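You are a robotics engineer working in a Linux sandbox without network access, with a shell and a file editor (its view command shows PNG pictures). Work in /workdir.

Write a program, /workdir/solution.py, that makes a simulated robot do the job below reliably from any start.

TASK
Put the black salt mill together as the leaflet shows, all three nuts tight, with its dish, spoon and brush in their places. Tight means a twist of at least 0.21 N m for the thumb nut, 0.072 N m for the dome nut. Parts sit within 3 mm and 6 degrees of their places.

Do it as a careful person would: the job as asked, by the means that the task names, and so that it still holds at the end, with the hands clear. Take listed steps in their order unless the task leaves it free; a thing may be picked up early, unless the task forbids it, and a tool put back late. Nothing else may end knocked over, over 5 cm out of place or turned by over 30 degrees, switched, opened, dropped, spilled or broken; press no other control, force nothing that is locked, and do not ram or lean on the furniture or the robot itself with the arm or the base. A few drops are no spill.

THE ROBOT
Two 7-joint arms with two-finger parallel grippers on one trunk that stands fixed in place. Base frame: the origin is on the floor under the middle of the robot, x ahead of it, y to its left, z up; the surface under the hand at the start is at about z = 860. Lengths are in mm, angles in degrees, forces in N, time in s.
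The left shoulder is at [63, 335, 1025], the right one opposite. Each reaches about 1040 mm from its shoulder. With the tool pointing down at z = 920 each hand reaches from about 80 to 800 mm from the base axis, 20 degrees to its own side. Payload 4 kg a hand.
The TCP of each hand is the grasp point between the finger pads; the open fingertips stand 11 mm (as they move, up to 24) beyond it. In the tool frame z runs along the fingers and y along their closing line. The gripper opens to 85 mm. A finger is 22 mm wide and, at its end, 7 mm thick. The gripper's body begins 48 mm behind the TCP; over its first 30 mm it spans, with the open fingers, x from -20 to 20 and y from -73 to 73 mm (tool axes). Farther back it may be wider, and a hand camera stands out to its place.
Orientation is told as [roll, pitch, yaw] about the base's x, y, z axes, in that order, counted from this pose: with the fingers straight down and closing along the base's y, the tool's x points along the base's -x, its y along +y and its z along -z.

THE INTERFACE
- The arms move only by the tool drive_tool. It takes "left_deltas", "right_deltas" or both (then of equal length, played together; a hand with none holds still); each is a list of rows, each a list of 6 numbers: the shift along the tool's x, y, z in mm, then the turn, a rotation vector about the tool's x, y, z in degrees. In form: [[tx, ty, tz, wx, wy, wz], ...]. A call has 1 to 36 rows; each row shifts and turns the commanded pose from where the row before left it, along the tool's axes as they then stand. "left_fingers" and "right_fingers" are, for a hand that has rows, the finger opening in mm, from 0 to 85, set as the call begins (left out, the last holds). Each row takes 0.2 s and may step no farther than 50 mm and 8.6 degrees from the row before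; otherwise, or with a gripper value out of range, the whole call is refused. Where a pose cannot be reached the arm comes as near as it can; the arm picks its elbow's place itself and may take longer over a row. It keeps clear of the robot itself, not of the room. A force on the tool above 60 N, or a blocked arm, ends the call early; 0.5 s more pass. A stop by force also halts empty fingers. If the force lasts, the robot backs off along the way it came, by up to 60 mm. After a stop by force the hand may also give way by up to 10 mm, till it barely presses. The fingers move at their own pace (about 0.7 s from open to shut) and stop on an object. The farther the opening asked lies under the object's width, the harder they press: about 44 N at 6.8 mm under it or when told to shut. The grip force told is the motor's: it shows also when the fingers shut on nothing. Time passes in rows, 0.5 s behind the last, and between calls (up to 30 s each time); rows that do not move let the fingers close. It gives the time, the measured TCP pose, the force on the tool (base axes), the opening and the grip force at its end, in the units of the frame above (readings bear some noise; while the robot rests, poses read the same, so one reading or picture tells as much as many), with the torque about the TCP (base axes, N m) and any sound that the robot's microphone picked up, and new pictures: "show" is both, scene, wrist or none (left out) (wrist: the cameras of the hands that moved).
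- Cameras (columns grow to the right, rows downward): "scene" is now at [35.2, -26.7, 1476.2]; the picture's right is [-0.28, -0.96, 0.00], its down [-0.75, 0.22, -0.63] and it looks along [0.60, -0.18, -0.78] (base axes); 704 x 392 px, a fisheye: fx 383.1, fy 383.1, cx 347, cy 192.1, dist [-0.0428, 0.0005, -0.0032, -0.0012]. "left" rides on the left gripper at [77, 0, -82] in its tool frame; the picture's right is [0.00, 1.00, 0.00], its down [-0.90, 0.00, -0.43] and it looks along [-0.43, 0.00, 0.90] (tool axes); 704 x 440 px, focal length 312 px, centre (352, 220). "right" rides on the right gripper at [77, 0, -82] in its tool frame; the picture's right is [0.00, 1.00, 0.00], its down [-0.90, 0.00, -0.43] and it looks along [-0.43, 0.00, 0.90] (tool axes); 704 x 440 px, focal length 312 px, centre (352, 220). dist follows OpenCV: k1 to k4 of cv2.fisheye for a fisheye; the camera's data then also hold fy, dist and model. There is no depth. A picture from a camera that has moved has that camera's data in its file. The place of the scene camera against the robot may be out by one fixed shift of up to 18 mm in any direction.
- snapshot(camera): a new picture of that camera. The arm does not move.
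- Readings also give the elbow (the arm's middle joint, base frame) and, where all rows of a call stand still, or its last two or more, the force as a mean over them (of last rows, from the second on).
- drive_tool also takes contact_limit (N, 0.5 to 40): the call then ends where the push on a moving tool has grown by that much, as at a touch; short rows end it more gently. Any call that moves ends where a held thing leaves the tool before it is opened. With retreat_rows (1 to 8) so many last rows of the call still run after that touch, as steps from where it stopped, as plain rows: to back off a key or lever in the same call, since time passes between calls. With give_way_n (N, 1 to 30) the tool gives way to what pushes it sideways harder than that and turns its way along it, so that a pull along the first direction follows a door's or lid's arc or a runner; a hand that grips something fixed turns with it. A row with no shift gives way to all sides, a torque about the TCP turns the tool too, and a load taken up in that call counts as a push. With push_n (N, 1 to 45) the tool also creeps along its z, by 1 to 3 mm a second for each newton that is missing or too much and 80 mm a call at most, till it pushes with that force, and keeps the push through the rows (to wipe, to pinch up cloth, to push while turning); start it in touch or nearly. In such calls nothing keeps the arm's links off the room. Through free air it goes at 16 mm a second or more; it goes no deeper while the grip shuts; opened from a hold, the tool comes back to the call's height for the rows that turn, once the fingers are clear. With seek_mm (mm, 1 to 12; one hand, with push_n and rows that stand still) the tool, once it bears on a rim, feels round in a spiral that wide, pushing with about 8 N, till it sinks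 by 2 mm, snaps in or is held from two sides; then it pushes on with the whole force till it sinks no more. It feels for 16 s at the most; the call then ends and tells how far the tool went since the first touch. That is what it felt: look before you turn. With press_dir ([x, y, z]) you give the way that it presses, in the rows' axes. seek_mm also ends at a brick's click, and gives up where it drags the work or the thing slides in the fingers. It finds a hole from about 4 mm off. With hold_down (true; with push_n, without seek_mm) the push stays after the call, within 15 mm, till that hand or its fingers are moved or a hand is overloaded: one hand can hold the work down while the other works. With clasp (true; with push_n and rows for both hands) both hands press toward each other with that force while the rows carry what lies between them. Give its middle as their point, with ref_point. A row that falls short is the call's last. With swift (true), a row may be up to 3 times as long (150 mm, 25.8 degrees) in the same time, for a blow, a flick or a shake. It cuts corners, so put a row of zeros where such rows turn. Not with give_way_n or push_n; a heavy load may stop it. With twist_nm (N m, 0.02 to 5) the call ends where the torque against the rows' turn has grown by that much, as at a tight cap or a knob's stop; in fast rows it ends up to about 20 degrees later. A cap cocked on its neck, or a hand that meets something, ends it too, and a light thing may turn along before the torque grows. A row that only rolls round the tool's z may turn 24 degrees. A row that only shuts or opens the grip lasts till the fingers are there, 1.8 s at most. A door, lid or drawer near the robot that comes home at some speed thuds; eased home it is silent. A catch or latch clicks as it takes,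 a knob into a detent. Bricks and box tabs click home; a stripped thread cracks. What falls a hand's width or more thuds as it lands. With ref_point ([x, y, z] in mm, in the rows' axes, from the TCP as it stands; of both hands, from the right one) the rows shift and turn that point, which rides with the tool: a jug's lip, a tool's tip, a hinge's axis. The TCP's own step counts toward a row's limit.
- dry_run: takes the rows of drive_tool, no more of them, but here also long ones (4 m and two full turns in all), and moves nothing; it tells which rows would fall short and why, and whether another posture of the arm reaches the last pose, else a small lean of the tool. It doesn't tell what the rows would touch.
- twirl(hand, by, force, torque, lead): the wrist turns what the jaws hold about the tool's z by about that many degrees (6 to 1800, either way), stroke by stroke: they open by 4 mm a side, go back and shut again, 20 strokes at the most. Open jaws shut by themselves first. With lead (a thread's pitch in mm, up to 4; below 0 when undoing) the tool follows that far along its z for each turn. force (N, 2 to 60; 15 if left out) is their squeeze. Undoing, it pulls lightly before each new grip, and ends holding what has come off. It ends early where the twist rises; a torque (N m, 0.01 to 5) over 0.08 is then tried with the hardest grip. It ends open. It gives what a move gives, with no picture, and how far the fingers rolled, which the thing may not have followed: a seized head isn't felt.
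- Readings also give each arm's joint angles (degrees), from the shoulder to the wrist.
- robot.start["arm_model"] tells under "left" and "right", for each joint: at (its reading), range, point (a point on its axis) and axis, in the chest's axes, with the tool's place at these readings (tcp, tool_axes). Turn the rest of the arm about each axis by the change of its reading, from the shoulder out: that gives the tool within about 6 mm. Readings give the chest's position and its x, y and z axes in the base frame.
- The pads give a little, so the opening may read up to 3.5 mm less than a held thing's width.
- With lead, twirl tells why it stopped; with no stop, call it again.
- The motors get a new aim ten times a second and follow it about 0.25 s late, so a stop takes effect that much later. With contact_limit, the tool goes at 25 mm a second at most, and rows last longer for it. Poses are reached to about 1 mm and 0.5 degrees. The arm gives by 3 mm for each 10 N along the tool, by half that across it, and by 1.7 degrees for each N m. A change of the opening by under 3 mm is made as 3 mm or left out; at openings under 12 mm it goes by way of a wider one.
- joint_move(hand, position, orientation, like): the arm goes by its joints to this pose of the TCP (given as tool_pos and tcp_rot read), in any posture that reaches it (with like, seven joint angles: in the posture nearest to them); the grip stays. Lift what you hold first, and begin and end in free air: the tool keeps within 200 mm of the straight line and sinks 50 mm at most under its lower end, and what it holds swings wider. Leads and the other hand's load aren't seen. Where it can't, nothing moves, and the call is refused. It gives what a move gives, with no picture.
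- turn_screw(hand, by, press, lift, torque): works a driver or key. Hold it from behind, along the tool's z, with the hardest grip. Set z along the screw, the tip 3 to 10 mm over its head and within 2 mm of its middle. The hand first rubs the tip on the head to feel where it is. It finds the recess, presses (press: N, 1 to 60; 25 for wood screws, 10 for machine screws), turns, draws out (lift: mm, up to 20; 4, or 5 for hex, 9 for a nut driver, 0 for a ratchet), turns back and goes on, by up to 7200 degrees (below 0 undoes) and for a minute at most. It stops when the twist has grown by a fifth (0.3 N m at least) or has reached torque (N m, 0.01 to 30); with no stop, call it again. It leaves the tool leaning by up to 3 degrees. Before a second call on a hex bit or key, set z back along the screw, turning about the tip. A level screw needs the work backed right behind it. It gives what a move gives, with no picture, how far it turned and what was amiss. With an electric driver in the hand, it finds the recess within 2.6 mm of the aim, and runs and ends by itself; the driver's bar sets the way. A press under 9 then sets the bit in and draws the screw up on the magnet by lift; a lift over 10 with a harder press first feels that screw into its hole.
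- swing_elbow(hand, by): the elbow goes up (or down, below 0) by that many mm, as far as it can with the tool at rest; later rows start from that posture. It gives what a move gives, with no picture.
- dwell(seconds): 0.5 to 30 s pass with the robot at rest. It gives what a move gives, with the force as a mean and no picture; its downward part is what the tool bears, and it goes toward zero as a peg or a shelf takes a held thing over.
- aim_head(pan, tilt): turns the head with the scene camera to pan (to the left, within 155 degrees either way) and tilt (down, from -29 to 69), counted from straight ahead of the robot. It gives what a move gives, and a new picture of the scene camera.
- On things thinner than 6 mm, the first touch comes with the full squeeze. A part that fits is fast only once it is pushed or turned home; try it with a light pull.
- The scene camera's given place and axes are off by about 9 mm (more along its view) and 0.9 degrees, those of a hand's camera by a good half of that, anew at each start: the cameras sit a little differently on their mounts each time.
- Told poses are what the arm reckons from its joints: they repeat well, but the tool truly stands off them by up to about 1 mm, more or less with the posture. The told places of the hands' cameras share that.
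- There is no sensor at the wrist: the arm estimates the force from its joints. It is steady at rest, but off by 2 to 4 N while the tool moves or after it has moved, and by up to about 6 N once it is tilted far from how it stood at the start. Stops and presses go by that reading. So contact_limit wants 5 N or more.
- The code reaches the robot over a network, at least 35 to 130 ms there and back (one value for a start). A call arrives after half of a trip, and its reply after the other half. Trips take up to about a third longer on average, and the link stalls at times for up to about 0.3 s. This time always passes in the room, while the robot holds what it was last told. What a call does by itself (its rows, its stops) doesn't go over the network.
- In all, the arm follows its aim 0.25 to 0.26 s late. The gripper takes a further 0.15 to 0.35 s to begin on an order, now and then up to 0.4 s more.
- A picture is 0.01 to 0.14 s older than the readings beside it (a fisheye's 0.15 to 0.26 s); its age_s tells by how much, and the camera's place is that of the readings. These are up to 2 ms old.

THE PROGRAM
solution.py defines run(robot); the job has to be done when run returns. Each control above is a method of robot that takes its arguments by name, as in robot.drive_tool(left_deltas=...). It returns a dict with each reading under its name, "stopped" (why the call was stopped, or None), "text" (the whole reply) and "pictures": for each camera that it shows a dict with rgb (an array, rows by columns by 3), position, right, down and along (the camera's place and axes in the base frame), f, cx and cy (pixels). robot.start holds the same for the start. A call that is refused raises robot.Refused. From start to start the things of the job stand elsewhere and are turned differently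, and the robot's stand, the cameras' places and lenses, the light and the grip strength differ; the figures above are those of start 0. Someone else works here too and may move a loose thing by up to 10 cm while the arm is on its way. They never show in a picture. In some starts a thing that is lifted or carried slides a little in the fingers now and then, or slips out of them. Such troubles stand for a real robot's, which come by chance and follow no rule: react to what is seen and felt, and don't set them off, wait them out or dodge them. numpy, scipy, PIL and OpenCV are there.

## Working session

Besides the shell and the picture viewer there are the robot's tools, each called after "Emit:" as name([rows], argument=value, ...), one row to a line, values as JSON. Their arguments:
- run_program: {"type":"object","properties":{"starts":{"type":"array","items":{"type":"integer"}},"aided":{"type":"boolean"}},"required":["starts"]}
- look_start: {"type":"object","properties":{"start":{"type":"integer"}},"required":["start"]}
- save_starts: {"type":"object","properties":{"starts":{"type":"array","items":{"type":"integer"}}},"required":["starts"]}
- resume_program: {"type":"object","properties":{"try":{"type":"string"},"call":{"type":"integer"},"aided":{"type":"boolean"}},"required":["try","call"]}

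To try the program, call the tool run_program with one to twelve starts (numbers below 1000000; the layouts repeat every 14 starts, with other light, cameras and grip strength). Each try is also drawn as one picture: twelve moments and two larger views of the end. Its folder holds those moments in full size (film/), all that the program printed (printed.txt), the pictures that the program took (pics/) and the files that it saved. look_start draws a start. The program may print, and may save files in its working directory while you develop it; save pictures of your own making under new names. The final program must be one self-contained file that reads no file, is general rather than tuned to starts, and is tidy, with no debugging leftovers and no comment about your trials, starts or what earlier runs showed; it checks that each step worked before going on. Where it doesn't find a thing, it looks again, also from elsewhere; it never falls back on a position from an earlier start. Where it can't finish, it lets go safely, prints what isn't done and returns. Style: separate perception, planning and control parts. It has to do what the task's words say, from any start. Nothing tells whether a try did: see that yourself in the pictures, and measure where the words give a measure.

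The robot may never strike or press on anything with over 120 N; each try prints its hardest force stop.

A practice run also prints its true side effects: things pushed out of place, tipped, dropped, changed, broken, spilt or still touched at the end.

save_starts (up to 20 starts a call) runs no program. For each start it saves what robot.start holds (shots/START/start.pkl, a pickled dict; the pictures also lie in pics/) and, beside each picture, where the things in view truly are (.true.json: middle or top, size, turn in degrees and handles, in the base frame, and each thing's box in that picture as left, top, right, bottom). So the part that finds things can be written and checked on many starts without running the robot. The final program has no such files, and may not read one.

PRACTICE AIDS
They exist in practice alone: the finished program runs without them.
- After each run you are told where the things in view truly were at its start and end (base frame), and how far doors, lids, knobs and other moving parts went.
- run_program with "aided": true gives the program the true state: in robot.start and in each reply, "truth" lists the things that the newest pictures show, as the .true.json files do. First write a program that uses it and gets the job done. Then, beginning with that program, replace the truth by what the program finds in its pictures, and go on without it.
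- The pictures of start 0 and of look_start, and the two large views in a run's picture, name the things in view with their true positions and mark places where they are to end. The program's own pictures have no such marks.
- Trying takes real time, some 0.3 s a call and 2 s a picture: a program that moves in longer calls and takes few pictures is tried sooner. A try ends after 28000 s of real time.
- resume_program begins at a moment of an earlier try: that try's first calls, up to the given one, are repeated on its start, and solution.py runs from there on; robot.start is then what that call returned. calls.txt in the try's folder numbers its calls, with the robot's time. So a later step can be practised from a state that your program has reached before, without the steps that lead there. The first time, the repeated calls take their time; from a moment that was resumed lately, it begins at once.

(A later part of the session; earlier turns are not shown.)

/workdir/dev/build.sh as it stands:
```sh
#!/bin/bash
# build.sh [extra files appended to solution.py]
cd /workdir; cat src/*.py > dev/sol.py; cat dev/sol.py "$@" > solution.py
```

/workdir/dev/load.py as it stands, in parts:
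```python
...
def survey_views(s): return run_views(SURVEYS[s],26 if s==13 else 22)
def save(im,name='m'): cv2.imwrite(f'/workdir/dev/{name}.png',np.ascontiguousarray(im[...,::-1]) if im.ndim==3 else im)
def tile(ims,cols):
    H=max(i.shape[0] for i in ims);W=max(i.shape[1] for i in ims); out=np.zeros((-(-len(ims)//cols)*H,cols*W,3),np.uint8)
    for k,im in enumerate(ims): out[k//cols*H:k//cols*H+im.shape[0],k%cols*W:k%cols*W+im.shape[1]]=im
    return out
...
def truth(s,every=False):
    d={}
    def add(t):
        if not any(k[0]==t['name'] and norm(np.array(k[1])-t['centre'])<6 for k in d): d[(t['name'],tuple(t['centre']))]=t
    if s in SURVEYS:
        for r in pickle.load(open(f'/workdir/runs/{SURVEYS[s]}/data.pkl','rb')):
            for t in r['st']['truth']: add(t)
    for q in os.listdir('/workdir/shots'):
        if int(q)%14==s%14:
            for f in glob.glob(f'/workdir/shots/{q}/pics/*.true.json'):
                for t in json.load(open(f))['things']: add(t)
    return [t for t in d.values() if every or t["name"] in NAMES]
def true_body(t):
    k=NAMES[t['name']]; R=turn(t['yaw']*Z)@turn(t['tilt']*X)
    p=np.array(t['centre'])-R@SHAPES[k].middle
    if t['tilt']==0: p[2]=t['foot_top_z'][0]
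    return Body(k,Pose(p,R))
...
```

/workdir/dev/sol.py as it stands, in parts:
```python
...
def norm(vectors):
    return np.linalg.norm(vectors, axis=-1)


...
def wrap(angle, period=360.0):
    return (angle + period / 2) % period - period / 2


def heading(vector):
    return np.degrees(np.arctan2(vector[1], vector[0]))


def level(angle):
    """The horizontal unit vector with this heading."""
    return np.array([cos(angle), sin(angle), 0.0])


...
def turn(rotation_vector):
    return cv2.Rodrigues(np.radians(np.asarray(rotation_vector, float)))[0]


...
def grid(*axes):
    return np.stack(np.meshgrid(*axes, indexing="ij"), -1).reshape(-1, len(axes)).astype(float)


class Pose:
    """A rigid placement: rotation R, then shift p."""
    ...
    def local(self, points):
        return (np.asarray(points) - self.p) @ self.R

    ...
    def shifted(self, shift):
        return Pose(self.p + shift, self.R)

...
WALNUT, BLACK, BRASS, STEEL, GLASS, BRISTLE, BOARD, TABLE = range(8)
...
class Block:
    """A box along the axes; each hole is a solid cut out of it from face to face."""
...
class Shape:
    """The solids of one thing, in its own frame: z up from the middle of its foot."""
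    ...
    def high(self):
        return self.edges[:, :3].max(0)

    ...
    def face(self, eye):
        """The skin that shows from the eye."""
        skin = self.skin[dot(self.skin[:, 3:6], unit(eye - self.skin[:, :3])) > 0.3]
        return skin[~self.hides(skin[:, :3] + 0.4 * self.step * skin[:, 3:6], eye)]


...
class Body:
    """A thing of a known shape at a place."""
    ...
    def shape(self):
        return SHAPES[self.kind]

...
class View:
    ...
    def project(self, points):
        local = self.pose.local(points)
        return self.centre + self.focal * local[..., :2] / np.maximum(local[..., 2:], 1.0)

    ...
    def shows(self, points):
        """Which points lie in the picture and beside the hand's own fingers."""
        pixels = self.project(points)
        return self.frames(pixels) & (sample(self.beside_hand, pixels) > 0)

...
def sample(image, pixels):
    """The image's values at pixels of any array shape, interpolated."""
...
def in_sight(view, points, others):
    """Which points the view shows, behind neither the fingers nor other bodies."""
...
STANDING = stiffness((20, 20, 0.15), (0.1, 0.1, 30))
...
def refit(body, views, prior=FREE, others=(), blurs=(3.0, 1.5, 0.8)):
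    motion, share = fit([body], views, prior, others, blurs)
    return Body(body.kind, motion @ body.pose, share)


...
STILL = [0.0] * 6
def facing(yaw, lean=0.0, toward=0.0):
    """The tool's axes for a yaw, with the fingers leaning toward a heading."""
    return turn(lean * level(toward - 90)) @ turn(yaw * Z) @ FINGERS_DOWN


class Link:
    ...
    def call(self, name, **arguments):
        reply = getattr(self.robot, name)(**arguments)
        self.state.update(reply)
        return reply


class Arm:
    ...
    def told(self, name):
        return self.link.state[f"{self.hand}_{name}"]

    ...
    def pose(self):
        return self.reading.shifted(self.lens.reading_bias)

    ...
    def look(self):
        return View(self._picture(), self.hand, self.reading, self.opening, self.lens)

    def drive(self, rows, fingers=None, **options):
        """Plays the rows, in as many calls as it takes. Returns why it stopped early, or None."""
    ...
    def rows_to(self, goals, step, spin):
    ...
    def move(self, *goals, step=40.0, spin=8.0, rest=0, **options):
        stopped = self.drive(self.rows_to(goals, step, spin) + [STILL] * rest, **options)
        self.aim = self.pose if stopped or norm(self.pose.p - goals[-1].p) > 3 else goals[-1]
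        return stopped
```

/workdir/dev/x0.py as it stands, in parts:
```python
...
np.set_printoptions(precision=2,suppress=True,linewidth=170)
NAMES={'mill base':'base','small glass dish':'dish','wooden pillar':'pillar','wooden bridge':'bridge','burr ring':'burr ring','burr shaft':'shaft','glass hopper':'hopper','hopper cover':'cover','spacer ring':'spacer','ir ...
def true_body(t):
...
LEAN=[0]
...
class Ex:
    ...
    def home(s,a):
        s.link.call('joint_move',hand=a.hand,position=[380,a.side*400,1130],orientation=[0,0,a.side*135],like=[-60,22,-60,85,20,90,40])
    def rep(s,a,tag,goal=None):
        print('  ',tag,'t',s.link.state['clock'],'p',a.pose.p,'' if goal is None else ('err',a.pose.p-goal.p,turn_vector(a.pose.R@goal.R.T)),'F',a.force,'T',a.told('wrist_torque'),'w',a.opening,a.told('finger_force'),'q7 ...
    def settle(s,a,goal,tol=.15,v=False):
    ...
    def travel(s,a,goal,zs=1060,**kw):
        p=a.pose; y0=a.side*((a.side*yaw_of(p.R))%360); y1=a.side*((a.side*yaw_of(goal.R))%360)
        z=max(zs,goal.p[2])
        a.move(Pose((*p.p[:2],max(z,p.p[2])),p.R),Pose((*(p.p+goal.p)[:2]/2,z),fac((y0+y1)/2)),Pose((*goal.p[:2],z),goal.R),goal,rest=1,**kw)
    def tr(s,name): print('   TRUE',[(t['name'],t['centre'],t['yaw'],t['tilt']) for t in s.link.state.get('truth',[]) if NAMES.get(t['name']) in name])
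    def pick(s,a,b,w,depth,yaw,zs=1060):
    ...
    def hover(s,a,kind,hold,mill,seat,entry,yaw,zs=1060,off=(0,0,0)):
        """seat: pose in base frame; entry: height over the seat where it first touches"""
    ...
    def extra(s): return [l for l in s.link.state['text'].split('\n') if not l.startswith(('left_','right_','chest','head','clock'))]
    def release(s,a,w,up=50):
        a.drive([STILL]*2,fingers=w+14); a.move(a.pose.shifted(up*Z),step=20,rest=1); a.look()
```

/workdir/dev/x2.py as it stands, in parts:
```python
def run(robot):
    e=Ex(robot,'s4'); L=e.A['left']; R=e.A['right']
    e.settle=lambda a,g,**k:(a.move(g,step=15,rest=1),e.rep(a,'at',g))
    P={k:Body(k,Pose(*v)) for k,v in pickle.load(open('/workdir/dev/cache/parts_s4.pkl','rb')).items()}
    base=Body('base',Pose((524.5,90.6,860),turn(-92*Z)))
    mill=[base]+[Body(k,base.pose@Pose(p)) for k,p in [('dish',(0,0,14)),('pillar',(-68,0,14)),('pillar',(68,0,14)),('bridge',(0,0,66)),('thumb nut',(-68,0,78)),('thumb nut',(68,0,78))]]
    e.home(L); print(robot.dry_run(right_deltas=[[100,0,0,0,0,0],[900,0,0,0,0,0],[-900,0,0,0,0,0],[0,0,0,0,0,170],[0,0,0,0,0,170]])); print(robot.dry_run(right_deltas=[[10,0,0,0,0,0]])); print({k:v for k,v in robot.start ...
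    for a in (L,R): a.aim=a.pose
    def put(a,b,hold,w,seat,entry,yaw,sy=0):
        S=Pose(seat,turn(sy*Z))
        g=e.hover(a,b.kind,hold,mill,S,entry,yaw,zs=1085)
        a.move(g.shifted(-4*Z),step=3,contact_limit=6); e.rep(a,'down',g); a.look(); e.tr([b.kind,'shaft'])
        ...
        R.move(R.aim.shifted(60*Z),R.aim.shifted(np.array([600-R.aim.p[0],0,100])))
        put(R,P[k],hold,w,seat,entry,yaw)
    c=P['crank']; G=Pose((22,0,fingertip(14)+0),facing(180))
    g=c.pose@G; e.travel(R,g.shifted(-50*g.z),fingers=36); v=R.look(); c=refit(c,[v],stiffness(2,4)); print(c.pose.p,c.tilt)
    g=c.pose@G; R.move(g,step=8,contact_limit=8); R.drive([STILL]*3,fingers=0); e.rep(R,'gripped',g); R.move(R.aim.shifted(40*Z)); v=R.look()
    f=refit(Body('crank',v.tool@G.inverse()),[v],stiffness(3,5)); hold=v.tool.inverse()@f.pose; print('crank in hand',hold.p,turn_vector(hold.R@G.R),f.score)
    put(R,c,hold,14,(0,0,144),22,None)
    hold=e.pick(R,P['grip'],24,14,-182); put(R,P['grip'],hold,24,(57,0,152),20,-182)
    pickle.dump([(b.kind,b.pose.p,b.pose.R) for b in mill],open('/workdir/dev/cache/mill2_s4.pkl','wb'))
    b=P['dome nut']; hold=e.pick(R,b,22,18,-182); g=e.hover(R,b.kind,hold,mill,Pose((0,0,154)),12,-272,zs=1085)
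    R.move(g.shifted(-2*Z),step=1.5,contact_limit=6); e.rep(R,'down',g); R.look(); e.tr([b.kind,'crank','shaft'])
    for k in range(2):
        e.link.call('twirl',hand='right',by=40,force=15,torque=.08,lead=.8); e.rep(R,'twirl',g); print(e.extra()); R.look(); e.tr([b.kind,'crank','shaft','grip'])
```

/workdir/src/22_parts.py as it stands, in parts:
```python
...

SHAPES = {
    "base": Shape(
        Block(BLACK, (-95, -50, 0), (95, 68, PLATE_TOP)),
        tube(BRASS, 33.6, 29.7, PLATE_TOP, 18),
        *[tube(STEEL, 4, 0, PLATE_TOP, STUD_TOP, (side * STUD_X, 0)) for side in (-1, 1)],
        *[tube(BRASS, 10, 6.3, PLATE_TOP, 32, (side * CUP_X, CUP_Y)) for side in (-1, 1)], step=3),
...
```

```bash
cd /workdir
tail -2 runs/010_start4/calls.txt; cat > dev/x3.py <<'E'
def run(robot):
    e=Ex(robot,'s4'); L=e.A['left']; R=e.A['right']
    e.settle=lambda a,g,**k:(a.move(g,step=15,rest=1),e.rep(a,'at',g))
    mill=[Body(k,Pose(p,r)) for k,p,r in pickle.load(open('/workdir/dev/cache/mill2_s4.pkl','rb'))]
    for a in (L,R): a.aim=a.pose
    ax=np.array([524.3,90.3,0])
    def blocker(az,lean,roll,r):
        Rm=turn((az+180)*Z)@turn(-lean*Y)@facing(180+roll); return Pose(ax+r*level(az)+1024*Z-24*Rm[:,2],Rm)
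    for az in (90,120,150):
      for lean in (75,90):
        for roll in (0,90,180,270):
            gs=[blocker(az,lean,roll,200).shifted(100*Z),blocker(az,lean,roll,42)]
            print(az,lean,roll,robot.dry_run(left_deltas=L.rows_to(gs,60,25))['text'][:200])
    L.move(blocker(120,90,0,200).shifted(100*Z),blocker(120,90,0,110),fingers=50); e.rep(L,'watch',L.aim); print(L.told('joint angles')); L.look()
    k3=['dome nut','crank']
    R.move(Pose(R.aim.p,facing(-250)))
    for k in range(16):
        R.drive([STILL],fingers=0)
        R.drive([STILL]*3+[[0,0,0,0,0,15]]*12,push_n=20,twist_nm=.14); e.rep(R,'pushturn'); st=e.link.state['stopped']
        R.drive([[0,0,-5,0,0,0]]); e.rep(R,'relax')
        R.drive([STILL],fingers=33); R.aim=R.pose; L.look(); e.tr(k3)
        R.move(Pose(ax+Z*max(1045.6-.4*k,1041),facing(-250)))
        if st or k==2:
            L.move(blocker(120,90,0,110),fingers=0,rest=3); g=blocker(120,90,0,42); L.move(g,step=10,contact_limit=8); e.rep(L,'block',g); L.look()
            e.link.call('twirl',hand='right',by=400,force=15,torque=.14,lead=.8); e.rep(R,'twirl'); print(e.extra()); L.look(); e.tr(k3)
            L.move(blocker(120,90,0,110)); L.drive([STILL],fingers=50)
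            R.aim=R.pose; R.move(Pose(R.aim.p,facing(-130)),Pose(ax+Z*max(1045.6-.4*k,1041),facing(-250)))
            if st: break
E
dev/build.sh dev/x0.py dev/x3.py; cd dev; cat > t5.py <<'E'
from load import *
fs=sorted(glob.glob('/workdir/runs/010_start4/pics/*right.png'),key=lambda f:int(os.path.basename(f).split('_')[0]))
print(len(fs))
save(tile([cv2.imread(f)[::-1,::-1,::-1][40:400,130:580] for f in fs[-19:-13]+fs[-11:-8]+fs[-4:-1]],3))
E
python t5.py
```

```text
356 973.5 s twirl
357 973.6 s snapshot
50
```

View /workdir/dev/m.png

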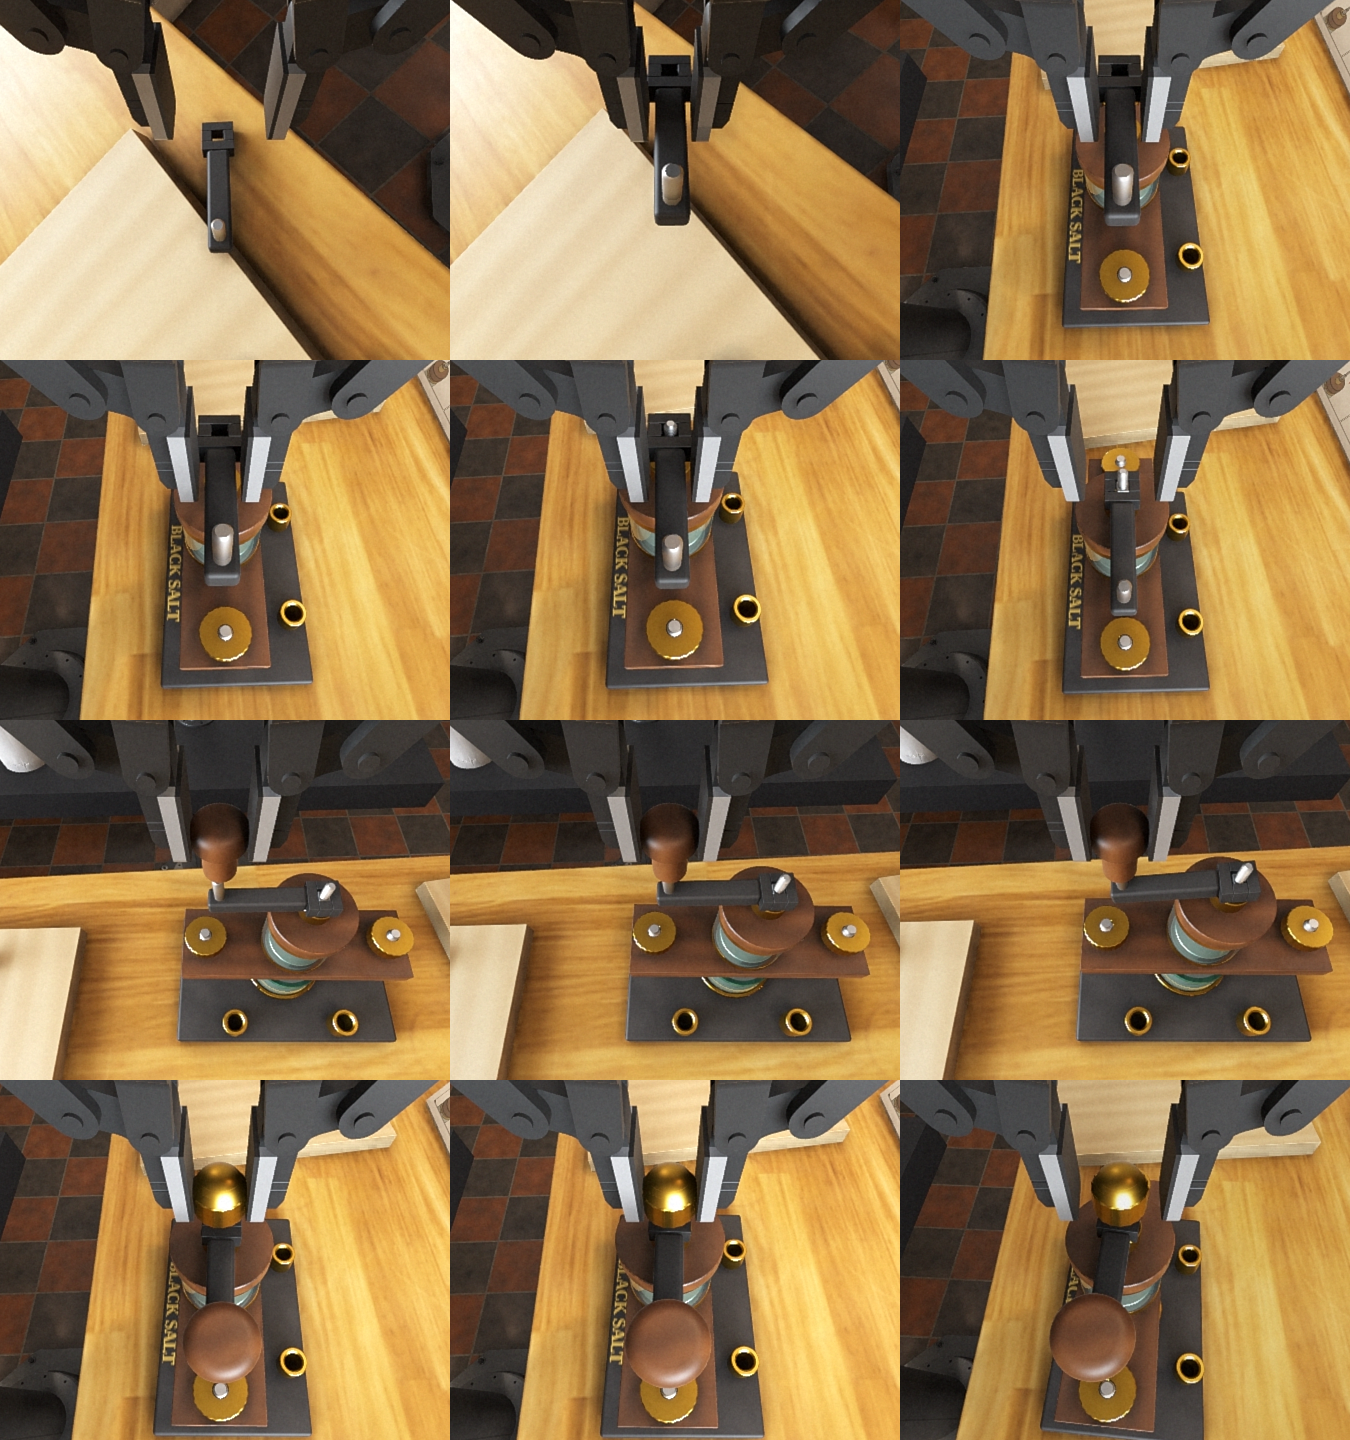

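Emit:
resume_program(try="010_start4", call=357, aided=true)

```text
start 4: the program ran to its end; ended at 1041 s after 44 calls; force stops 0; side effects: none; picture: runs/011_start4/film.png
truly, at the start (base frame, mm): mill base middle [534.0, 90.0, 908.0], turned -92.0 degrees; small glass dish middle [544.0, 277.0, 895.0], turned -166.0 degrees; wooden pillar middle [545.0, 464.0, 904.0], turned 33.0 degrees; wooden pillar middle [454.0, 331.0, 904.0], turned 81.0 degrees; wooden bridge middle [680.0, 402.0, 884.0], turned -83.0 degrees; burr ring middle [757.0, -169.0, 888.0], turned -32.0 degrees; burr shaft middle [720.0, -296.0, 913.0], turned -91.0 degrees; glass hopper middle [677.0, -127.0, 901.0], turned -133.0 degrees; hopper cover middle [562.0, -313.0, 886.0], turned -116.0 degrees; spacer ring middle [608.0, -210.0, 883.0], turned 57.0 degrees; iron crank middle [458.0, -278.0, 884.0], turned 55.0 degrees; wooden grip middle [491.0, -139.0, 894.0], turned 66.0 degrees; salt spoon middle [593.0, 477.0, 917.0], turned -83.0 degrees; burr brush middle [600.0, 413.0, 913.0], turned -83.0 degrees; thumb nut middle [583.0, 365.0, 885.0], turned -85.0 degrees; thumb nut middle [492.0, 450.0, 885.0], turned 174.0 degrees
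truly, at the end (base frame, mm): mill base middle [534.0, 90.0, 908.0], turned -92.0 degrees; small glass dish middle [525.0, 92.0, 892.0], turned -166.0 degrees; wooden pillar middle [527.0, 158.0, 900.0], turned 19.0 degrees; wooden pillar middle [522.0, 22.0, 900.0], turned 91.0 degrees; wooden bridge middle [524.0, 90.0, 932.0], turned -93.0 degrees; burr ring middle [525.0, 90.0, 937.0], turned -27.0 degrees; glass hopper middle [525.0, 90.0, 961.0], turned -130.0 degrees; hopper cover middle [525.0, 90.0, 985.0], turned -95.0 degrees; spacer ring middle [525.0, 89.0, 999.0], turned 74.0 degrees; iron crank middle [500.0, 76.0, 1017.0], turned -151.0 degrees; wooden grip middle [474.0, 61.0, 1027.0], turned 9.0 degrees; salt spoon middle [593.0, 477.0, 917.0], turned -83.0 degrees; burr brush middle [600.0, 413.0, 913.0], turned -83.0 degrees; thumb nut middle [527.0, 159.0, 945.0], turned -101.0 degrees; thumb nut middle [522.0, 23.0, 945.0], turned 156.0 degrees; dome nut middle [525.0, 89.0, 1028.0], turned -6.0 degrees
```

```bash
cd /workdir; cat runs/011_start4/log.txt | sed 's/array//g; s/; the commanded.*//; s/(1 is at the shoulder)//; s/hand would fall short//' | cut -c1-190 | grep -v relax
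```

```text
90 75 0 every row is in reach
90 75 90 every row is in reach
90 75 180 left : row 3 (row 3: joint 6 at its end ; short by 12.0 mm and 10.0 degrees; another posture of the arm reaches the last pose)
90 75 270 every row is in reach
90 90 0 every row is in reach
90 90 90 every row is in reach
90 90 180 left : row 2, 3, 4, 5, 6, 7 (row 2: joint 6 at its end ; short by 4.0 mm and 3.0 degrees; another posture of the arm reaches the last pose)
90 90 270 every row is in reach
120 75 0 every row is in reach
120 75 90 every row is in reach
120 75 180 every row is in reach
120 75 270 every row is in reach
120 90 0 every row is in reach
120 90 90 every row is in reach
120 90 180 every row is in reach
120 90 270 every row is in reach
150 75 0 left : row 4, 5, 6, 7, 8 (row 4: joint 4 at its end ; short by 28.0 mm and 10.0 degrees; no clear posture reaches the last pose from here; it does with the t
150 75 90 left : row 5, 6, 7, 8, 9 (row 5: joint 4 at its end ; short by 26.0 mm and 15.0 degrees; no clear posture reaches the last pose from here; it does with the t
150 75 180 left : row 6, 7, 8, 9, 10, 11 (row 6: joint 4 at its end ; short by 23.0 mm and 19.0 degrees; no clear posture reaches the last pose from here; it does with 
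150 75 270 left : row 5, 6, 7, 8, 9 (row 5: joint 4, 7 at its end ; short by 33.0 mm and 17.0 degrees; no clear posture reaches the last pose from here; it does with th
150 90 0 left : row 3, 4, 5, 6, 7, 8 (row 3: joint 4 at its end ; short by 3.0 mm and 1.0 degrees; no clear posture reaches the last pose from here; it does with the 
150 90 90 left : row 5, 6, 7, 8, 9, 10 (row 5: joint 4 at its end ; short by 11.0 mm and 7.0 degrees; no clear posture reaches the last pose from here; it does with th
150 90 180 left : row 5, 6, 7, 8, 9, 10, 11 (row 5: joint 4 at its end ; short by 19.0 mm and 16.0 degrees; no clear posture reaches the last pose from here; it does wi
150 90 270 left : row 4, 5, 6, 7, 8, 9 (row 4: joint 4 at its end ; short by 26.0 mm and 14.0 degrees; no clear posture reaches the last pose from here; it does with th
   watch t 981.6 p [ 457.03  206.16 1023.94] ('err', ([-0.27, -0.19, -0.06]), ([-0. , -0. , -0.2])) F [ 3.1 -4.7 -5.5] T [-0.84, -0.91, 0.02] w 50.4 0.0 q7 174.9 None
[-76.7, 79.9, -77.1, 136.2, -82.4, 16.4, 174.9]
   pushturn t 986.8 p [ 523.8    89.92 1040.61]  F [1.  0.2 0.7] T [0.21, 0.2, 0.12] w 21.2 38.3 q7 -170.5 stopped in row 8 (right hand): the torque grew by the amount asked
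   TRUE [('iron crank', [520.0, 62.0, 1017.0], -100.0, 4)]
   block t 996.6 p [ 491.73  147.46 1024.04] ('err', ([0.43, 0.  , 0.04]), ([-0. , -0. , -0.3])) F [ 2.8 -3.4 -3.8] T [-0.73, -0.75, 0.07] w 0.0 27.2 q7 150.7 None
   twirl t 1028.9 p [ 523.8    88.92 1045.41]  F [0.5 0.1 1.3] T [0.1, 0.11, 0.04] w 32.5 0.1 q7 -148.1 None
['fingers rolled: 400.0', 'strokes: 3']
   TRUE [('iron crank', [500.0, 76.0, 1017.0], -151.0, 4)]
```

```bash
cd /workdir && cat > dev/x3.py <<'E'
def run(robot):
    e=Ex(robot,'s4'); L=e.A['left']; R=e.A['right']
    e.settle=lambda a,g,**k:(a.move(g,step=15,rest=1),e.rep(a,'at',g))
    mill=[Body(k,Pose(p,r)) for k,p,r in pickle.load(open('/workdir/dev/cache/mill2_s4.pkl','rb'))]
    P={k:Body(k,Pose(*v)) for k,v in pickle.load(open('/workdir/dev/cache/parts_s4.pkl','rb')).items()}
    for a in (L,R): a.aim=a.pose
    ax=np.array([524.3,90.3,0])
    def blocker(az,lean,roll,r):
        Rm=turn((az+180)*Z)@turn(-lean*Y)@facing(180+roll); return Pose(ax+r*level(az)+1024*Z-24*Rm[:,2],Rm)
    B=lambda r:blocker(100,90,0,r)
    L.move(B(200).shifted(100*Z),B(110),fingers=0); L.move(B(42),step=10,contact_limit=8); e.rep(L,'block',L.aim); print(L.told('joint angles')); L.look()
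    k3=['dome nut','crank']
    R.move(Pose(R.aim.p,facing(-250)))
    for k in range(7):
        e.link.call('twirl',hand='right',by=1800,force=15,torque=.14,lead=.8); e.rep(R,'twirl'); print(e.extra()); st=e.link.state['stopped']; L.look(); e.tr(k3)
        if st: break
    e.link.call('twirl',hand='right',by=90,force=15,torque=.14,lead=.8); e.rep(R,'twirl'); print(e.extra()); L.look(); e.tr(k3)
    L.move(B(110)); L.drive([STILL],fingers=50); L.look(); L.move(B(200).shifted(100*Z)); e.home(L); L.aim=L.pose
    e.link.call('twirl',hand='right',by=190,force=15); e.rep(R,'twirl'); print(e.extra()); R.look(); e.tr(k3)
    R.aim=R.pose; R.move(R.aim.shifted(30*Z)); R.look(); e.tr(k3+['grip']); e.home(R)
    for k,x,zt in (('spoon',-45,915),('brush',45,915)):
        b=P[k]; LEAN[0]=0
        yaw=heading(b.pose.x)+360
        hold=e.pick(L,b,11,b.pose.p[2]+b.shape.high[2]-zt,yaw,zs=1040)
        L.move(L.aim.shifted(60*Z),Pose((600,260,1000),L.aim.R))
        S=Pose((x,54,14))
        if k=='brush': L.move(Pose((660,260,1000),L.aim.R),Pose((660,43,990),L.aim.R))
        g=e.hover(L,k,hold,mill,S,18,268,zs=980)
        L.move(g.shifted(-4*Z),step=3,contact_limit=6); e.rep(L,'down',g); L.look(); e.tr([k])
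        e.release(L,11,50); e.tr([k]); L.move(Pose((650,L.aim.p[1],1010),L.aim.R),Pose((650,260,1040),L.aim.R))
    e.home(L); L.aim=L.pose
    e.travel(L,Pose((575,215,890),facing(180)),fingers=0); L.move(Pose((575,110,890),facing(180)),step=5,contact_limit=25); e.rep(L,'push'); L.move(Pose((575,150,890),facing(180))); L.look(); e.tr(['base'])
E
dev/build.sh dev/x0.py dev/x3.py
```

```text
(no output)
```

Emit:
resume_program(try="010_start4", call=357, aided=true)

```text
start 4: the program ran to its end; ended at 1290 s after 64 calls; force stops 0; side effects: sm bridge is still touched; picture: runs/012_start4/film.png
truly, at the start (base frame, mm): mill base middle [534.0, 90.0, 908.0], turned -92.0 degrees; small glass dish middle [544.0, 277.0, 895.0], turned -166.0 degrees; wooden pillar middle [545.0, 464.0, 904.0], turned 33.0 degrees; wooden pillar middle [454.0, 331.0, 904.0], turned 81.0 degrees; wooden bridge middle [680.0, 402.0, 884.0], turned -83.0 degrees; burr ring middle [757.0, -169.0, 888.0], turned -32.0 degrees; burr shaft middle [720.0, -296.0, 913.0], turned -91.0 degrees; glass hopper middle [677.0, -127.0, 901.0], turned -133.0 degrees; hopper cover middle [562.0, -313.0, 886.0], turned -116.0 degrees; spacer ring middle [608.0, -210.0, 883.0], turned 57.0 degrees; iron crank middle [458.0, -278.0, 884.0], turned 55.0 degrees; wooden grip middle [491.0, -139.0, 894.0], turned 66.0 degrees; salt spoon middle [593.0, 477.0, 917.0], turned -83.0 degrees; burr brush middle [600.0, 413.0, 913.0], turned -83.0 degrees; thumb nut middle [583.0, 365.0, 885.0], turned -85.0 degrees; thumb nut middle [492.0, 450.0, 885.0], turned 174.0 degrees
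truly, at the end (base frame, mm): mill base middle [520.0, 27.0, 908.0], turned -105.0 degrees; small glass dish middle [511.0, 30.0, 892.0], turned -178.0 degrees; wooden pillar middle [528.0, 95.0, 900.0], turned 6.0 degrees; wooden pillar middle [493.0, -37.0, 900.0], turned 78.0 degrees; wooden bridge middle [510.0, 29.0, 932.0], turned -105.0 degrees; burr ring middle [510.0, 29.0, 937.0], turned -45.0 degrees; glass hopper middle [511.0, 30.0, 961.0], turned -141.0 degrees; hopper cover middle [510.0, 30.0, 985.0], turned -103.0 degrees; iron crank middle [493.0, 9.0, 1019.0], turned -131.0 degrees; wooden grip middle [474.0, -14.0, 1031.0], turned 81.0 degrees; salt spoon middle [619.0, 187.0, 866.0], turned 14.0 degrees; thumb nut middle [528.0, 95.0, 945.0], turned -113.0 degrees; thumb nut middle [494.0, -36.0, 945.0], turned 144.0 degrees; dome nut middle [511.0, 30.0, 1025.0], turned 100.0 degrees; mill frame board middle [573.0, 389.0, 869.0], turned -83.0 degrees; salt mill leaflet middle [888.0, 149.0, 993.0], turned -91.0 degrees
```

```bash
cd /workdir; cat runs/012_start4/log.txt | sed 's/array//g; s/; the commanded.*//' | cut -c1-230 | grep -v "mill moved\|^   at"
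```

```text
   block t 981.7 p [ 512.33  155.96 1024.04] ('err', ([-0.51,  0.66,  0.04]), ([0. , 0. , 0.1])) F [ 2.1 -4.8 -5.5] T [-0.97, -0.57, -0.12] w 0.0 30.5 q7 128.7 None
[-58.4, 74.8, -70.8, 110.8, -40.3, 38.4, 128.7]
   twirl t 1042.7 p [ 524.4    90.02 1045.31]  F [ 0.7  1.  -0.6] T [0.18, 0.1, 0.01] w 32.8 0.1 q7 -157.9 None
['fingers rolled: 770.0', 'strokes: 5']
   TRUE [('iron crank', [505.0, 71.0, 1017.0], -136.0, 4), ('dome nut', [525.0, 90.0, 1028.0], 36.0, 0)]
   twirl t 1114.5 p [ 525.1    90.42 1043.41]  F [-0.5 -0.1  1.4] T [0.06, -0.06, -0.14] w 32.8 0.2 q7 -157.0 None
['fingers rolled: 900.0', 'strokes: 6']
   TRUE [('iron crank', [511.0, 114.0, 1017.0], 121.0, 4), ('dome nut', [525.0, 90.0, 1026.0], -143.0, 0)]
   twirl t 1177.1 p [ 523.2    90.62 1042.71]  F [ 1.8  1.6 -0.8] T [-0.08, 0.21, -0.02] w 33.5 0.1 q7 24.1 the twist at the wrist rose to the torque asked for
['fingers rolled: 579.0', 'strokes: 6', 'stopped: the twist at the wrist rose to the torque asked for']
   TRUE [('iron crank', [510.0, 114.0, 1019.0], 121.0, 0), ('dome nut', [524.0, 91.0, 1025.0], -5.0, 0)]
   twirl t 1189.5 p [ 522.7    91.02 1043.01]  F [0.5 1.2 1.4] T [-0.04, 0.02, -0.03] w 32.5 0.1 q7 17.2 the twist at the wrist rose to the torque asked for
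['fingers rolled: 2.0', 'strokes: 2', 'stopped: the twist at the wrist rose to the torque asked for']
   TRUE [('iron crank', [510.0, 114.0, 1019.0], 120.0, 0), ('dome nut', [523.0, 90.0, 1025.0], -10.0, 0)]
   twirl t 1218.3 p [ 521.4    90.72 1043.21]  F [1.1 0.7 0.4] T [0.03, 0.04, 0.03] w 32.5 0.1 q7 7.6 None
['fingers rolled: 190.0', 'strokes: 3']
   TRUE [('iron crank', [532.0, 64.0, 1019.0], -71.0, 0)]
   TRUE [('iron crank', [532.0, 64.0, 1019.0], -71.0, 0), ('wooden grip', [541.0, 36.0, 1031.0], 98.0, 0)]
spoon pre [592.41 472.73 863.94] 0.36
   gripped t 1233.9 p [592.33 471.96 938.14] ('err', ([-0.07, -0.77, -1.46]), ([-0.33,  0.26, -0.05])) F [ 0.5  0.3 -1.2] T [-0.25, 0.12, 0.01] w 12.0 37.6 q7 -92.1 None
   in hand [ 0.1   0.48 74.2 ] 0.28
   in hand [ 2.25  1.43 74.17] 0.27 free [20.01 -0.11 65.92] [-0.21  0.   -0.98] 0.41
   in hand [ 4.7   2.1  74.17] 0.33 free [22.73  0.   63.85] [-0.18 -0.01 -0.98] 0.44
   down t 1243.8 p [578.73 127.76 941.74] ('err', ([ 1.27, -0.06, -4.78]), ([-0.2 ,  0.01,  0.2 ])) F [-0.5  0.5  0.5] T [-0.18, -0.11, 0.04] w 12.0 37.8 q7 -120.9 None
   TRUE [('salt spoon', [579.0, 133.0, 920.0], -86.0, 37)]
   TRUE [('salt spoon', [619.0, 187.0, 866.0], 14.0, 90)]
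brush pre [598.54 413.3  863.97] 0.31
   gripped t 1254.8 p [598.53 413.26 937.44] ('err', ([-0.  , -0.04, -2.16]), ([-0.26,  0.18,  0.02])) F [-0.2  0.5 -1.4] T [-0.08, 0.04, 0.03] w 17.6 35.7 q7 -126.6 None
   in hand [ 0.09  0.24 73.35] 0.34
   in hand [-0.54  0.33 73.25] 0.38 free [-0.4   0.31 71.37] [ 0.03 -0.01 -1.  ] 0.44
   in hand [-0.82  0.38 73.13] 0.35 free [ 2.13  0.22 72.78] [-0.02 -0.   -1.  ] 0.4
   down t 1266.3 p [576.73  44.66 946.84] ('err', ([ 1.13, -0.18,  0.75]), ([-0.2 ,  0.01,  0.3 ])) F [ 0.2 -0.2  0.8] T [-0.08, 0.1, -0.03] w 17.2 36.0 q7 -127.3 stopped in row 9 (left hand): the force on the tool changed by as m
   TRUE [('burr brush', [577.0, 43.0, 924.0], -132.0, 0)]
   TRUE [('burr brush', [577.0, 43.0, 923.0], -132.0, 0)]
   push t 1289.2 p [579.23 118.46 891.74]  F [ 4.8 12.4  2.1] T [-0.02, 0.14, -0.11] w 0.0 26.6 q7 -39.4 None
   TRUE [('mill base', [520.0, 27.0, 908.0], -105.0, 0)]
```

```bash
cd /workdir
cd dev; sed -i "s/^SURVEYS=.*/SURVEYS={s:f'006_start{s}' for s in (0,1,2,3,5,6,7,8,9,10,11,12)}; SURVEYS[13]='005_start13'; SURVEYS[4]='008_start4'/; s/    if s in SURVEYS:/    if s in SURVEYS and s!=4:/" load.py; cat > t6.py <<'E'
from load import *
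import warnings; warnings.simplefilter('ignore')
ims=[]
xs=np.arange(900,300,-3.);ys=np.arange(690,-690,-3.)
P=grid(xs,ys,[878]).reshape(len(xs),len(ys),3)
for s in range(14):
    V,m,l,e=survey_views(s)
    C=np.array([np.where((v.shows(P)&(norm(P-v.pose.p)<600))[...,None],sample(v.rgb,v.project(P)),np.nan) for v in V[:22]],np.float32)
    ims.append(np.nan_to_num(np.nanmedian(C,0)).astype(np.uint8))
save(tile(ims,3))
E
python t6.py
```

```text
(no output)
```

View /workdir/dev/m.png

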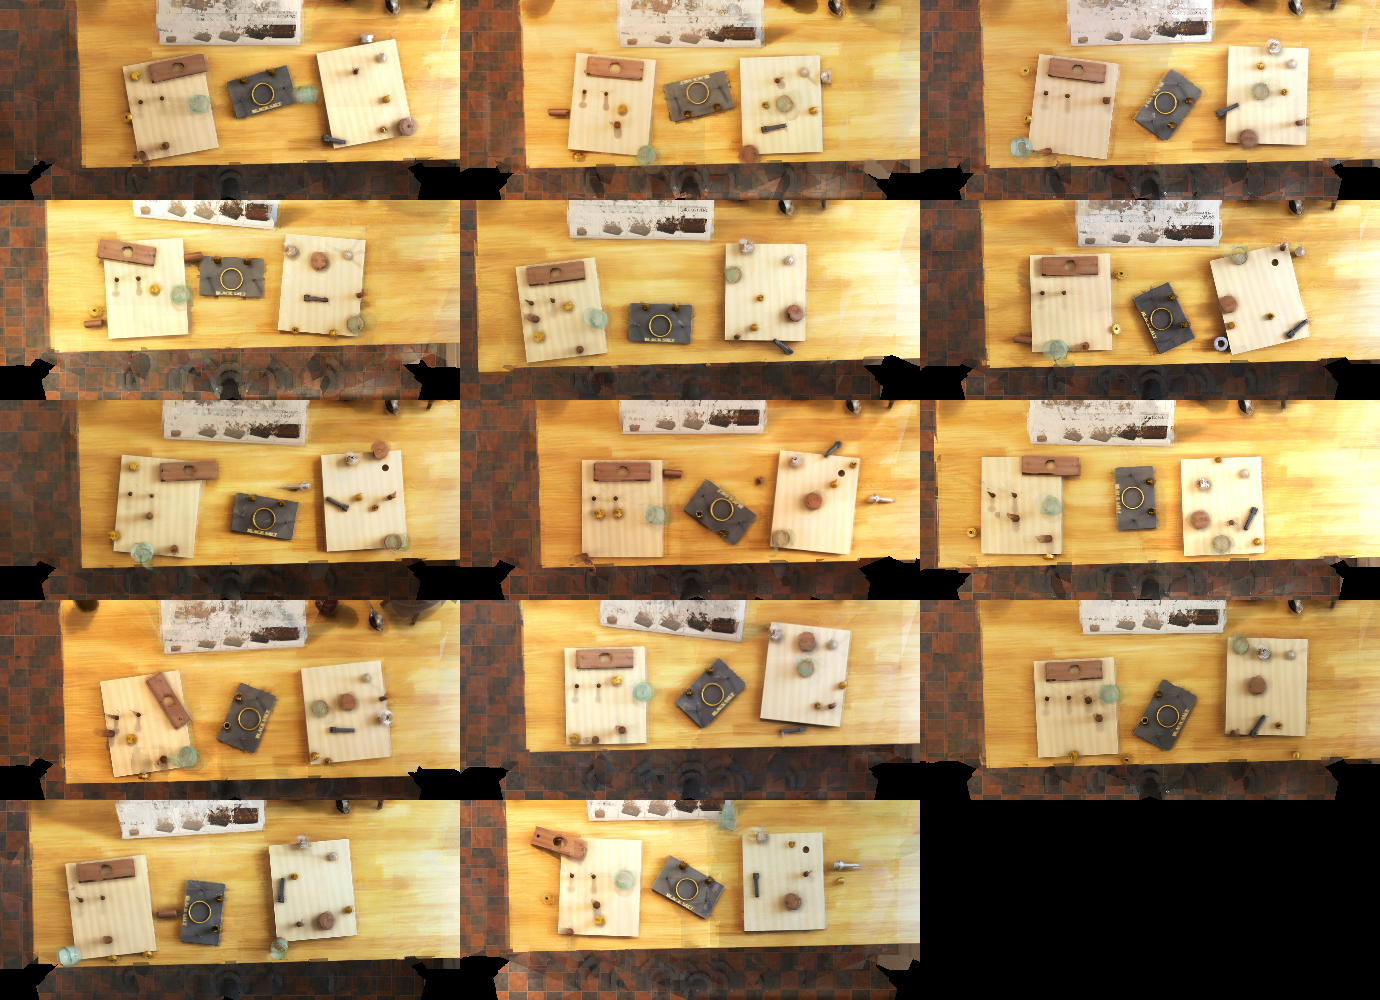

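```bash
cd /workdir && cat > src/36_bench.py <<'E'
# =============================================================================
# Perception: the table, the boards and the mill's base
# =============================================================================

class Plan:
    """The grid on which the table is mapped, seen from above."""

    CELL = 3.0
    CORNER = np.array([240.0, -750.0])
    SIZE = (240, 500)

    @classmethod
    def points(cls, height):
        flat = cls.place(np.moveaxis(np.indices(cls.SIZE), 0, -1))
        return np.dstack([flat, np.broadcast_to(height, cls.SIZE)])

    @classmethod
    def place(cls, cells):
        return cls.CORNER + cls.CELL * np.asarray(cells)

    @classmethod
    def read(cls, layer, points):
        cells = np.rint((np.asarray(points)[..., :2] - cls.CORNER) / cls.CELL).astype(int)
        return layer[tuple(np.moveaxis(np.clip(cells, 0, np.array(cls.SIZE) - 1), -1, 0))]


def mosaic(views, height):
    """The plane at a height as most views show it."""
    points = Plan.points(height)
    shown = np.array([view.shows(points) & (norm(points - view.pose.p) < 600) for view in views])
    colours = np.array([sample(view.rgb, view.project(points)) for view in views])
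    colours[~shown] = 255
    middle = np.take_along_axis(np.sort(colours, 0), shown.sum(0)[None, ..., None] // 2, 0)[0]
    return np.float32(middle * shown.any(0)[..., None])


def find_slabs(views, kind, brightness, count):
    """The slabs of a kind: rectangles that stand out from what surrounds them."""
    slab = SHAPES[kind].solids[0]
    reach = int(norm(slab.half) / Plan.CELL) + 6
    around = Plan.CELL * grid(*[np.arange(-reach, reach + 1)] * 2, [0])
    yaws = np.arange(0, 180, 2.0)
    contrast = []
    for yaw in yaws:
        outside = (np.abs(around @ turn(yaw * Z)) - slab.half)[:, :2].max(1).reshape(2 * reach + 1, -1)
        inner, outer = np.abs(outside + 5) < 5, np.abs(outside - 5) < 5
        contrast.append(cv2.filter2D(brightness[0], -1, inner / inner.sum() - outer / outer.sum()))
    contrast, found = np.array(contrast), []
    for _ in range(count):
        best, *cell = np.unravel_index(contrast.argmax(), contrast.shape)
        middle = np.r_[Plan.place(cell), brightness[1] - slab.half[2]]
        guesses = [Body(kind, Pose(middle, turn((yaws[best] + flip) * Z)) @ Pose(-slab.middle)) for flip in (0, 180)]
        near = nearest_views(views, middle, 8)
        found.append(max((refit(guess, near, STANDING, blurs=(5, 3, 1.5, 0.8)) for guess in guesses),
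                         key=lambda body: body.score))
        contrast[:, norm(Plan.points(middle[2]) - middle) < 2 * slab.half[:2].min()] = 0
    return found


def nearest_views(views, point, count):
    return sorted((view for view in views if view.shows(point)), key=lambda view: norm(view.pose.p - point))[:count]


E
python - <<'E'
s=open('/workdir/src/22_parts.py').read()
s=s.replace('SHAPES = {\n','SHAPES = {\n    "board": Shape(Block(BOARD, (-145, -120, 0), (145, 120, 18)), step=6),\n')
open('/workdir/src/22_parts.py','w').write(s)
E
dev/build.sh; cd dev; cat > t7.py <<'E'
from load import *
ims=[];S={};D=[]
for s in range(14):
    V,m,l,e=survey_views(s); V=V[:22]; t=time.time()
    M=mosaic(V,876)
    B=find_slabs(V,'board',(M[...,2],878),2); b=find_slabs(V,'base',(-M[...,0],874),1)[0]
    T=[true_body(t) for t in truth(s) if t['tilt']==0]; tb=[x for x in T if x.kind=='base'][0]
    print(s,round(time.time()-t,1),[(x.pose.p,round(heading(x.pose.x)),round(x.score,2)) for x in B],b.pose.p-tb.pose.p,round(wrap(heading(b.pose.x)-heading(tb.pose.x)),1),round(b.score,2))
    T=[refit(x,nearest_views(V,x.middle,8),STANDING,B) for x in T if x.kind!='base']
    S[s]=[(x.kind,x.pose.p,x.pose.R) for x in B+[b]+T]
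    A=B+[b]+T
    for k,v in enumerate(V):
        for x in A:
            if norm(x.middle-v.pose.p)>450: continue
            f=x.shape.face(x.pose.local(v.pose.p)); P=x.pose(f[:,:3])
            if not len(P): continue
            ok=in_sight(v,P,[o for o in A if o is not x])&v.shows(P)
            if ok.any(): D.append(np.c_[sample(v.rgb,v.project(P[ok])),f[ok,6],np.tile([s,k,list(SHAPES).index(x.kind)],(ok.sum(),1))])
        P=grid(np.arange(460,760,9),np.arange(-600,440,9),[860]); P=P[norm(P-v.pose.p)<450]; P=P[v.shows(P)]
        if len(P):
            P=P[in_sight(v,P,A)]; D.append(np.c_[sample(v.rgb,v.project(P)),np.tile([TABLE,s,k,-1],(len(P),1))])
pickle.dump(S,open('cache/upright.pkl','wb')); D=np.vstack(D).astype(np.int16); np.save('cache/colours.npy',D)
rows=[]
for m in range(8):
    d=D[D[:,3]==m]; d=d[np.random.permutation(len(d))[:6000]]
    lab=cv2.cvtColor(np.float32(d[None,:,:3]/255),cv2.COLOR_RGB2Lab)[0]
    for (i,x) in ((0,(lab[:,1]+30)*4),(1,lab[:,0]*3.2)):
        im=np.full((330,330,3),(60,60,160),np.uint8); im[:,120 if i==0 else 160]=0; im[270]=0; im[:,0]=255; im[0]=255; im[120]=30
        im[np.clip(270-lab[:,2]*3,0,329).astype(int),np.clip(x,0,329).astype(int)]=d[:,:3]
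        cv2.putText(im,'WALNUT BLACK BRASS STEEL GLASS BRISTLE BOARD TABLE'.split()[m]+(' a-b',' L-b')[i],(5,15),0,.5,(255,255,255)); rows.append(im)
save(tile(rows,4))
E
python t7.py | sed 's/array//g; s/np.float64//g'
```

```text
0 2.6 [(([ 620.24, -401.91,  860.46]), 11, (0.76)), (([580.37, 180.6 , 860.05]), 10, (0.67))] [0.47 0.17 0.25] 0.1 0.46
1 1.7 [(([ 587.01, -272.46,  860.1 ]), -178, (0.75)), (([588.22, 235.95, 860.81]), 175, (0.68))] [-0.9  -0.2  -0.15] -0.3 0.5
2 1.7 [(([ 615.14, -350.07,  859.79]), 178, (0.76)), (([581.55, 232.63, 859.24]), -7, (0.7))] [-0.44  0.41 -0.16] -0.4 0.53
3 1.7 [(([636.97, 254.44, 859.47]), 3, (0.68)), (([ 646.49, -273.65,  859.66]), 175, (0.72))] [1.1  0.54 0.24] 0.3 0.54
4 1.6 [(([ 625.19, -224.76,  859.37]), 179, (0.69)), (([571.94, 388.91, 859.51]), 7, (0.73))] [-1.22 -0.67 -0.12] -0.2 0.55
5 1.6 [(([ 605.34, -327.2 ,  860.46]), 13, (0.71)), (([593.83, 238.47, 860.59]), -179, (0.7))] [-0.76 -0.37 -0.74] 0.3 0.56
6 1.6 [(([ 598.94, -400.47,  860.01]), 3, (0.7)), (([582.39, 218.92, 860.43]), -5, (0.6))] [-0.73  0.6   0.21] -0.3 0.46
7 1.5 [(([ 594.01, -373.3 ,  860.23]), -6, (0.65)), (([575.63, 204.62, 860.19]), -180, (0.68))] [ -32.4  -605.43    0.02] -52.7 0.05
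8 1.6 [(([ 582.9 , -215.3 ,  860.15]), 2, (0.8)), (([585.05, 387.63, 859.17]), 180, (0.69))] [ 0.48 -0.36 -0.46] -0.3 0.56
9 1.5 [(([ 563.81, -345.11,  860.58]), 6, (0.67)), (([530.5 , 251.63, 860.37]), 8, (0.66))] [-0.1  -0.59 -0.53] 0.2 0.51
10 1.7 [(([ 678.39, -344.76,  860.67]), 174, (0.62)), (([614.71, 254.93, 860.73]), 1, (0.7))] [ 0.01 -1.11  0.38] 0.3 0.51
11 1.9 [(([ 641.65, -348.  ,  860.06]), 179, (0.7)), (([930.43, -72.04, 860.42]), -89, (0.41))] [ 1.39  0.61 -0.54] -0.4 0.54
12 2.3 [(([ 630.1 , -246.85,  860.07]), 5, (0.76)), (([580.  , 359.71, 860.18]), 7, (0.72))] [ 0.26  0.17 -0.17] -0.4 0.52
13 2.5 [(([ 656.41, -278.5 ,  859.97]), -179, (0.61)), (([641.05, 271.84, 860.2 ]), -2, (0.71))] [ 0.17 -1.69  0.1 ] -0.4 0.53
```

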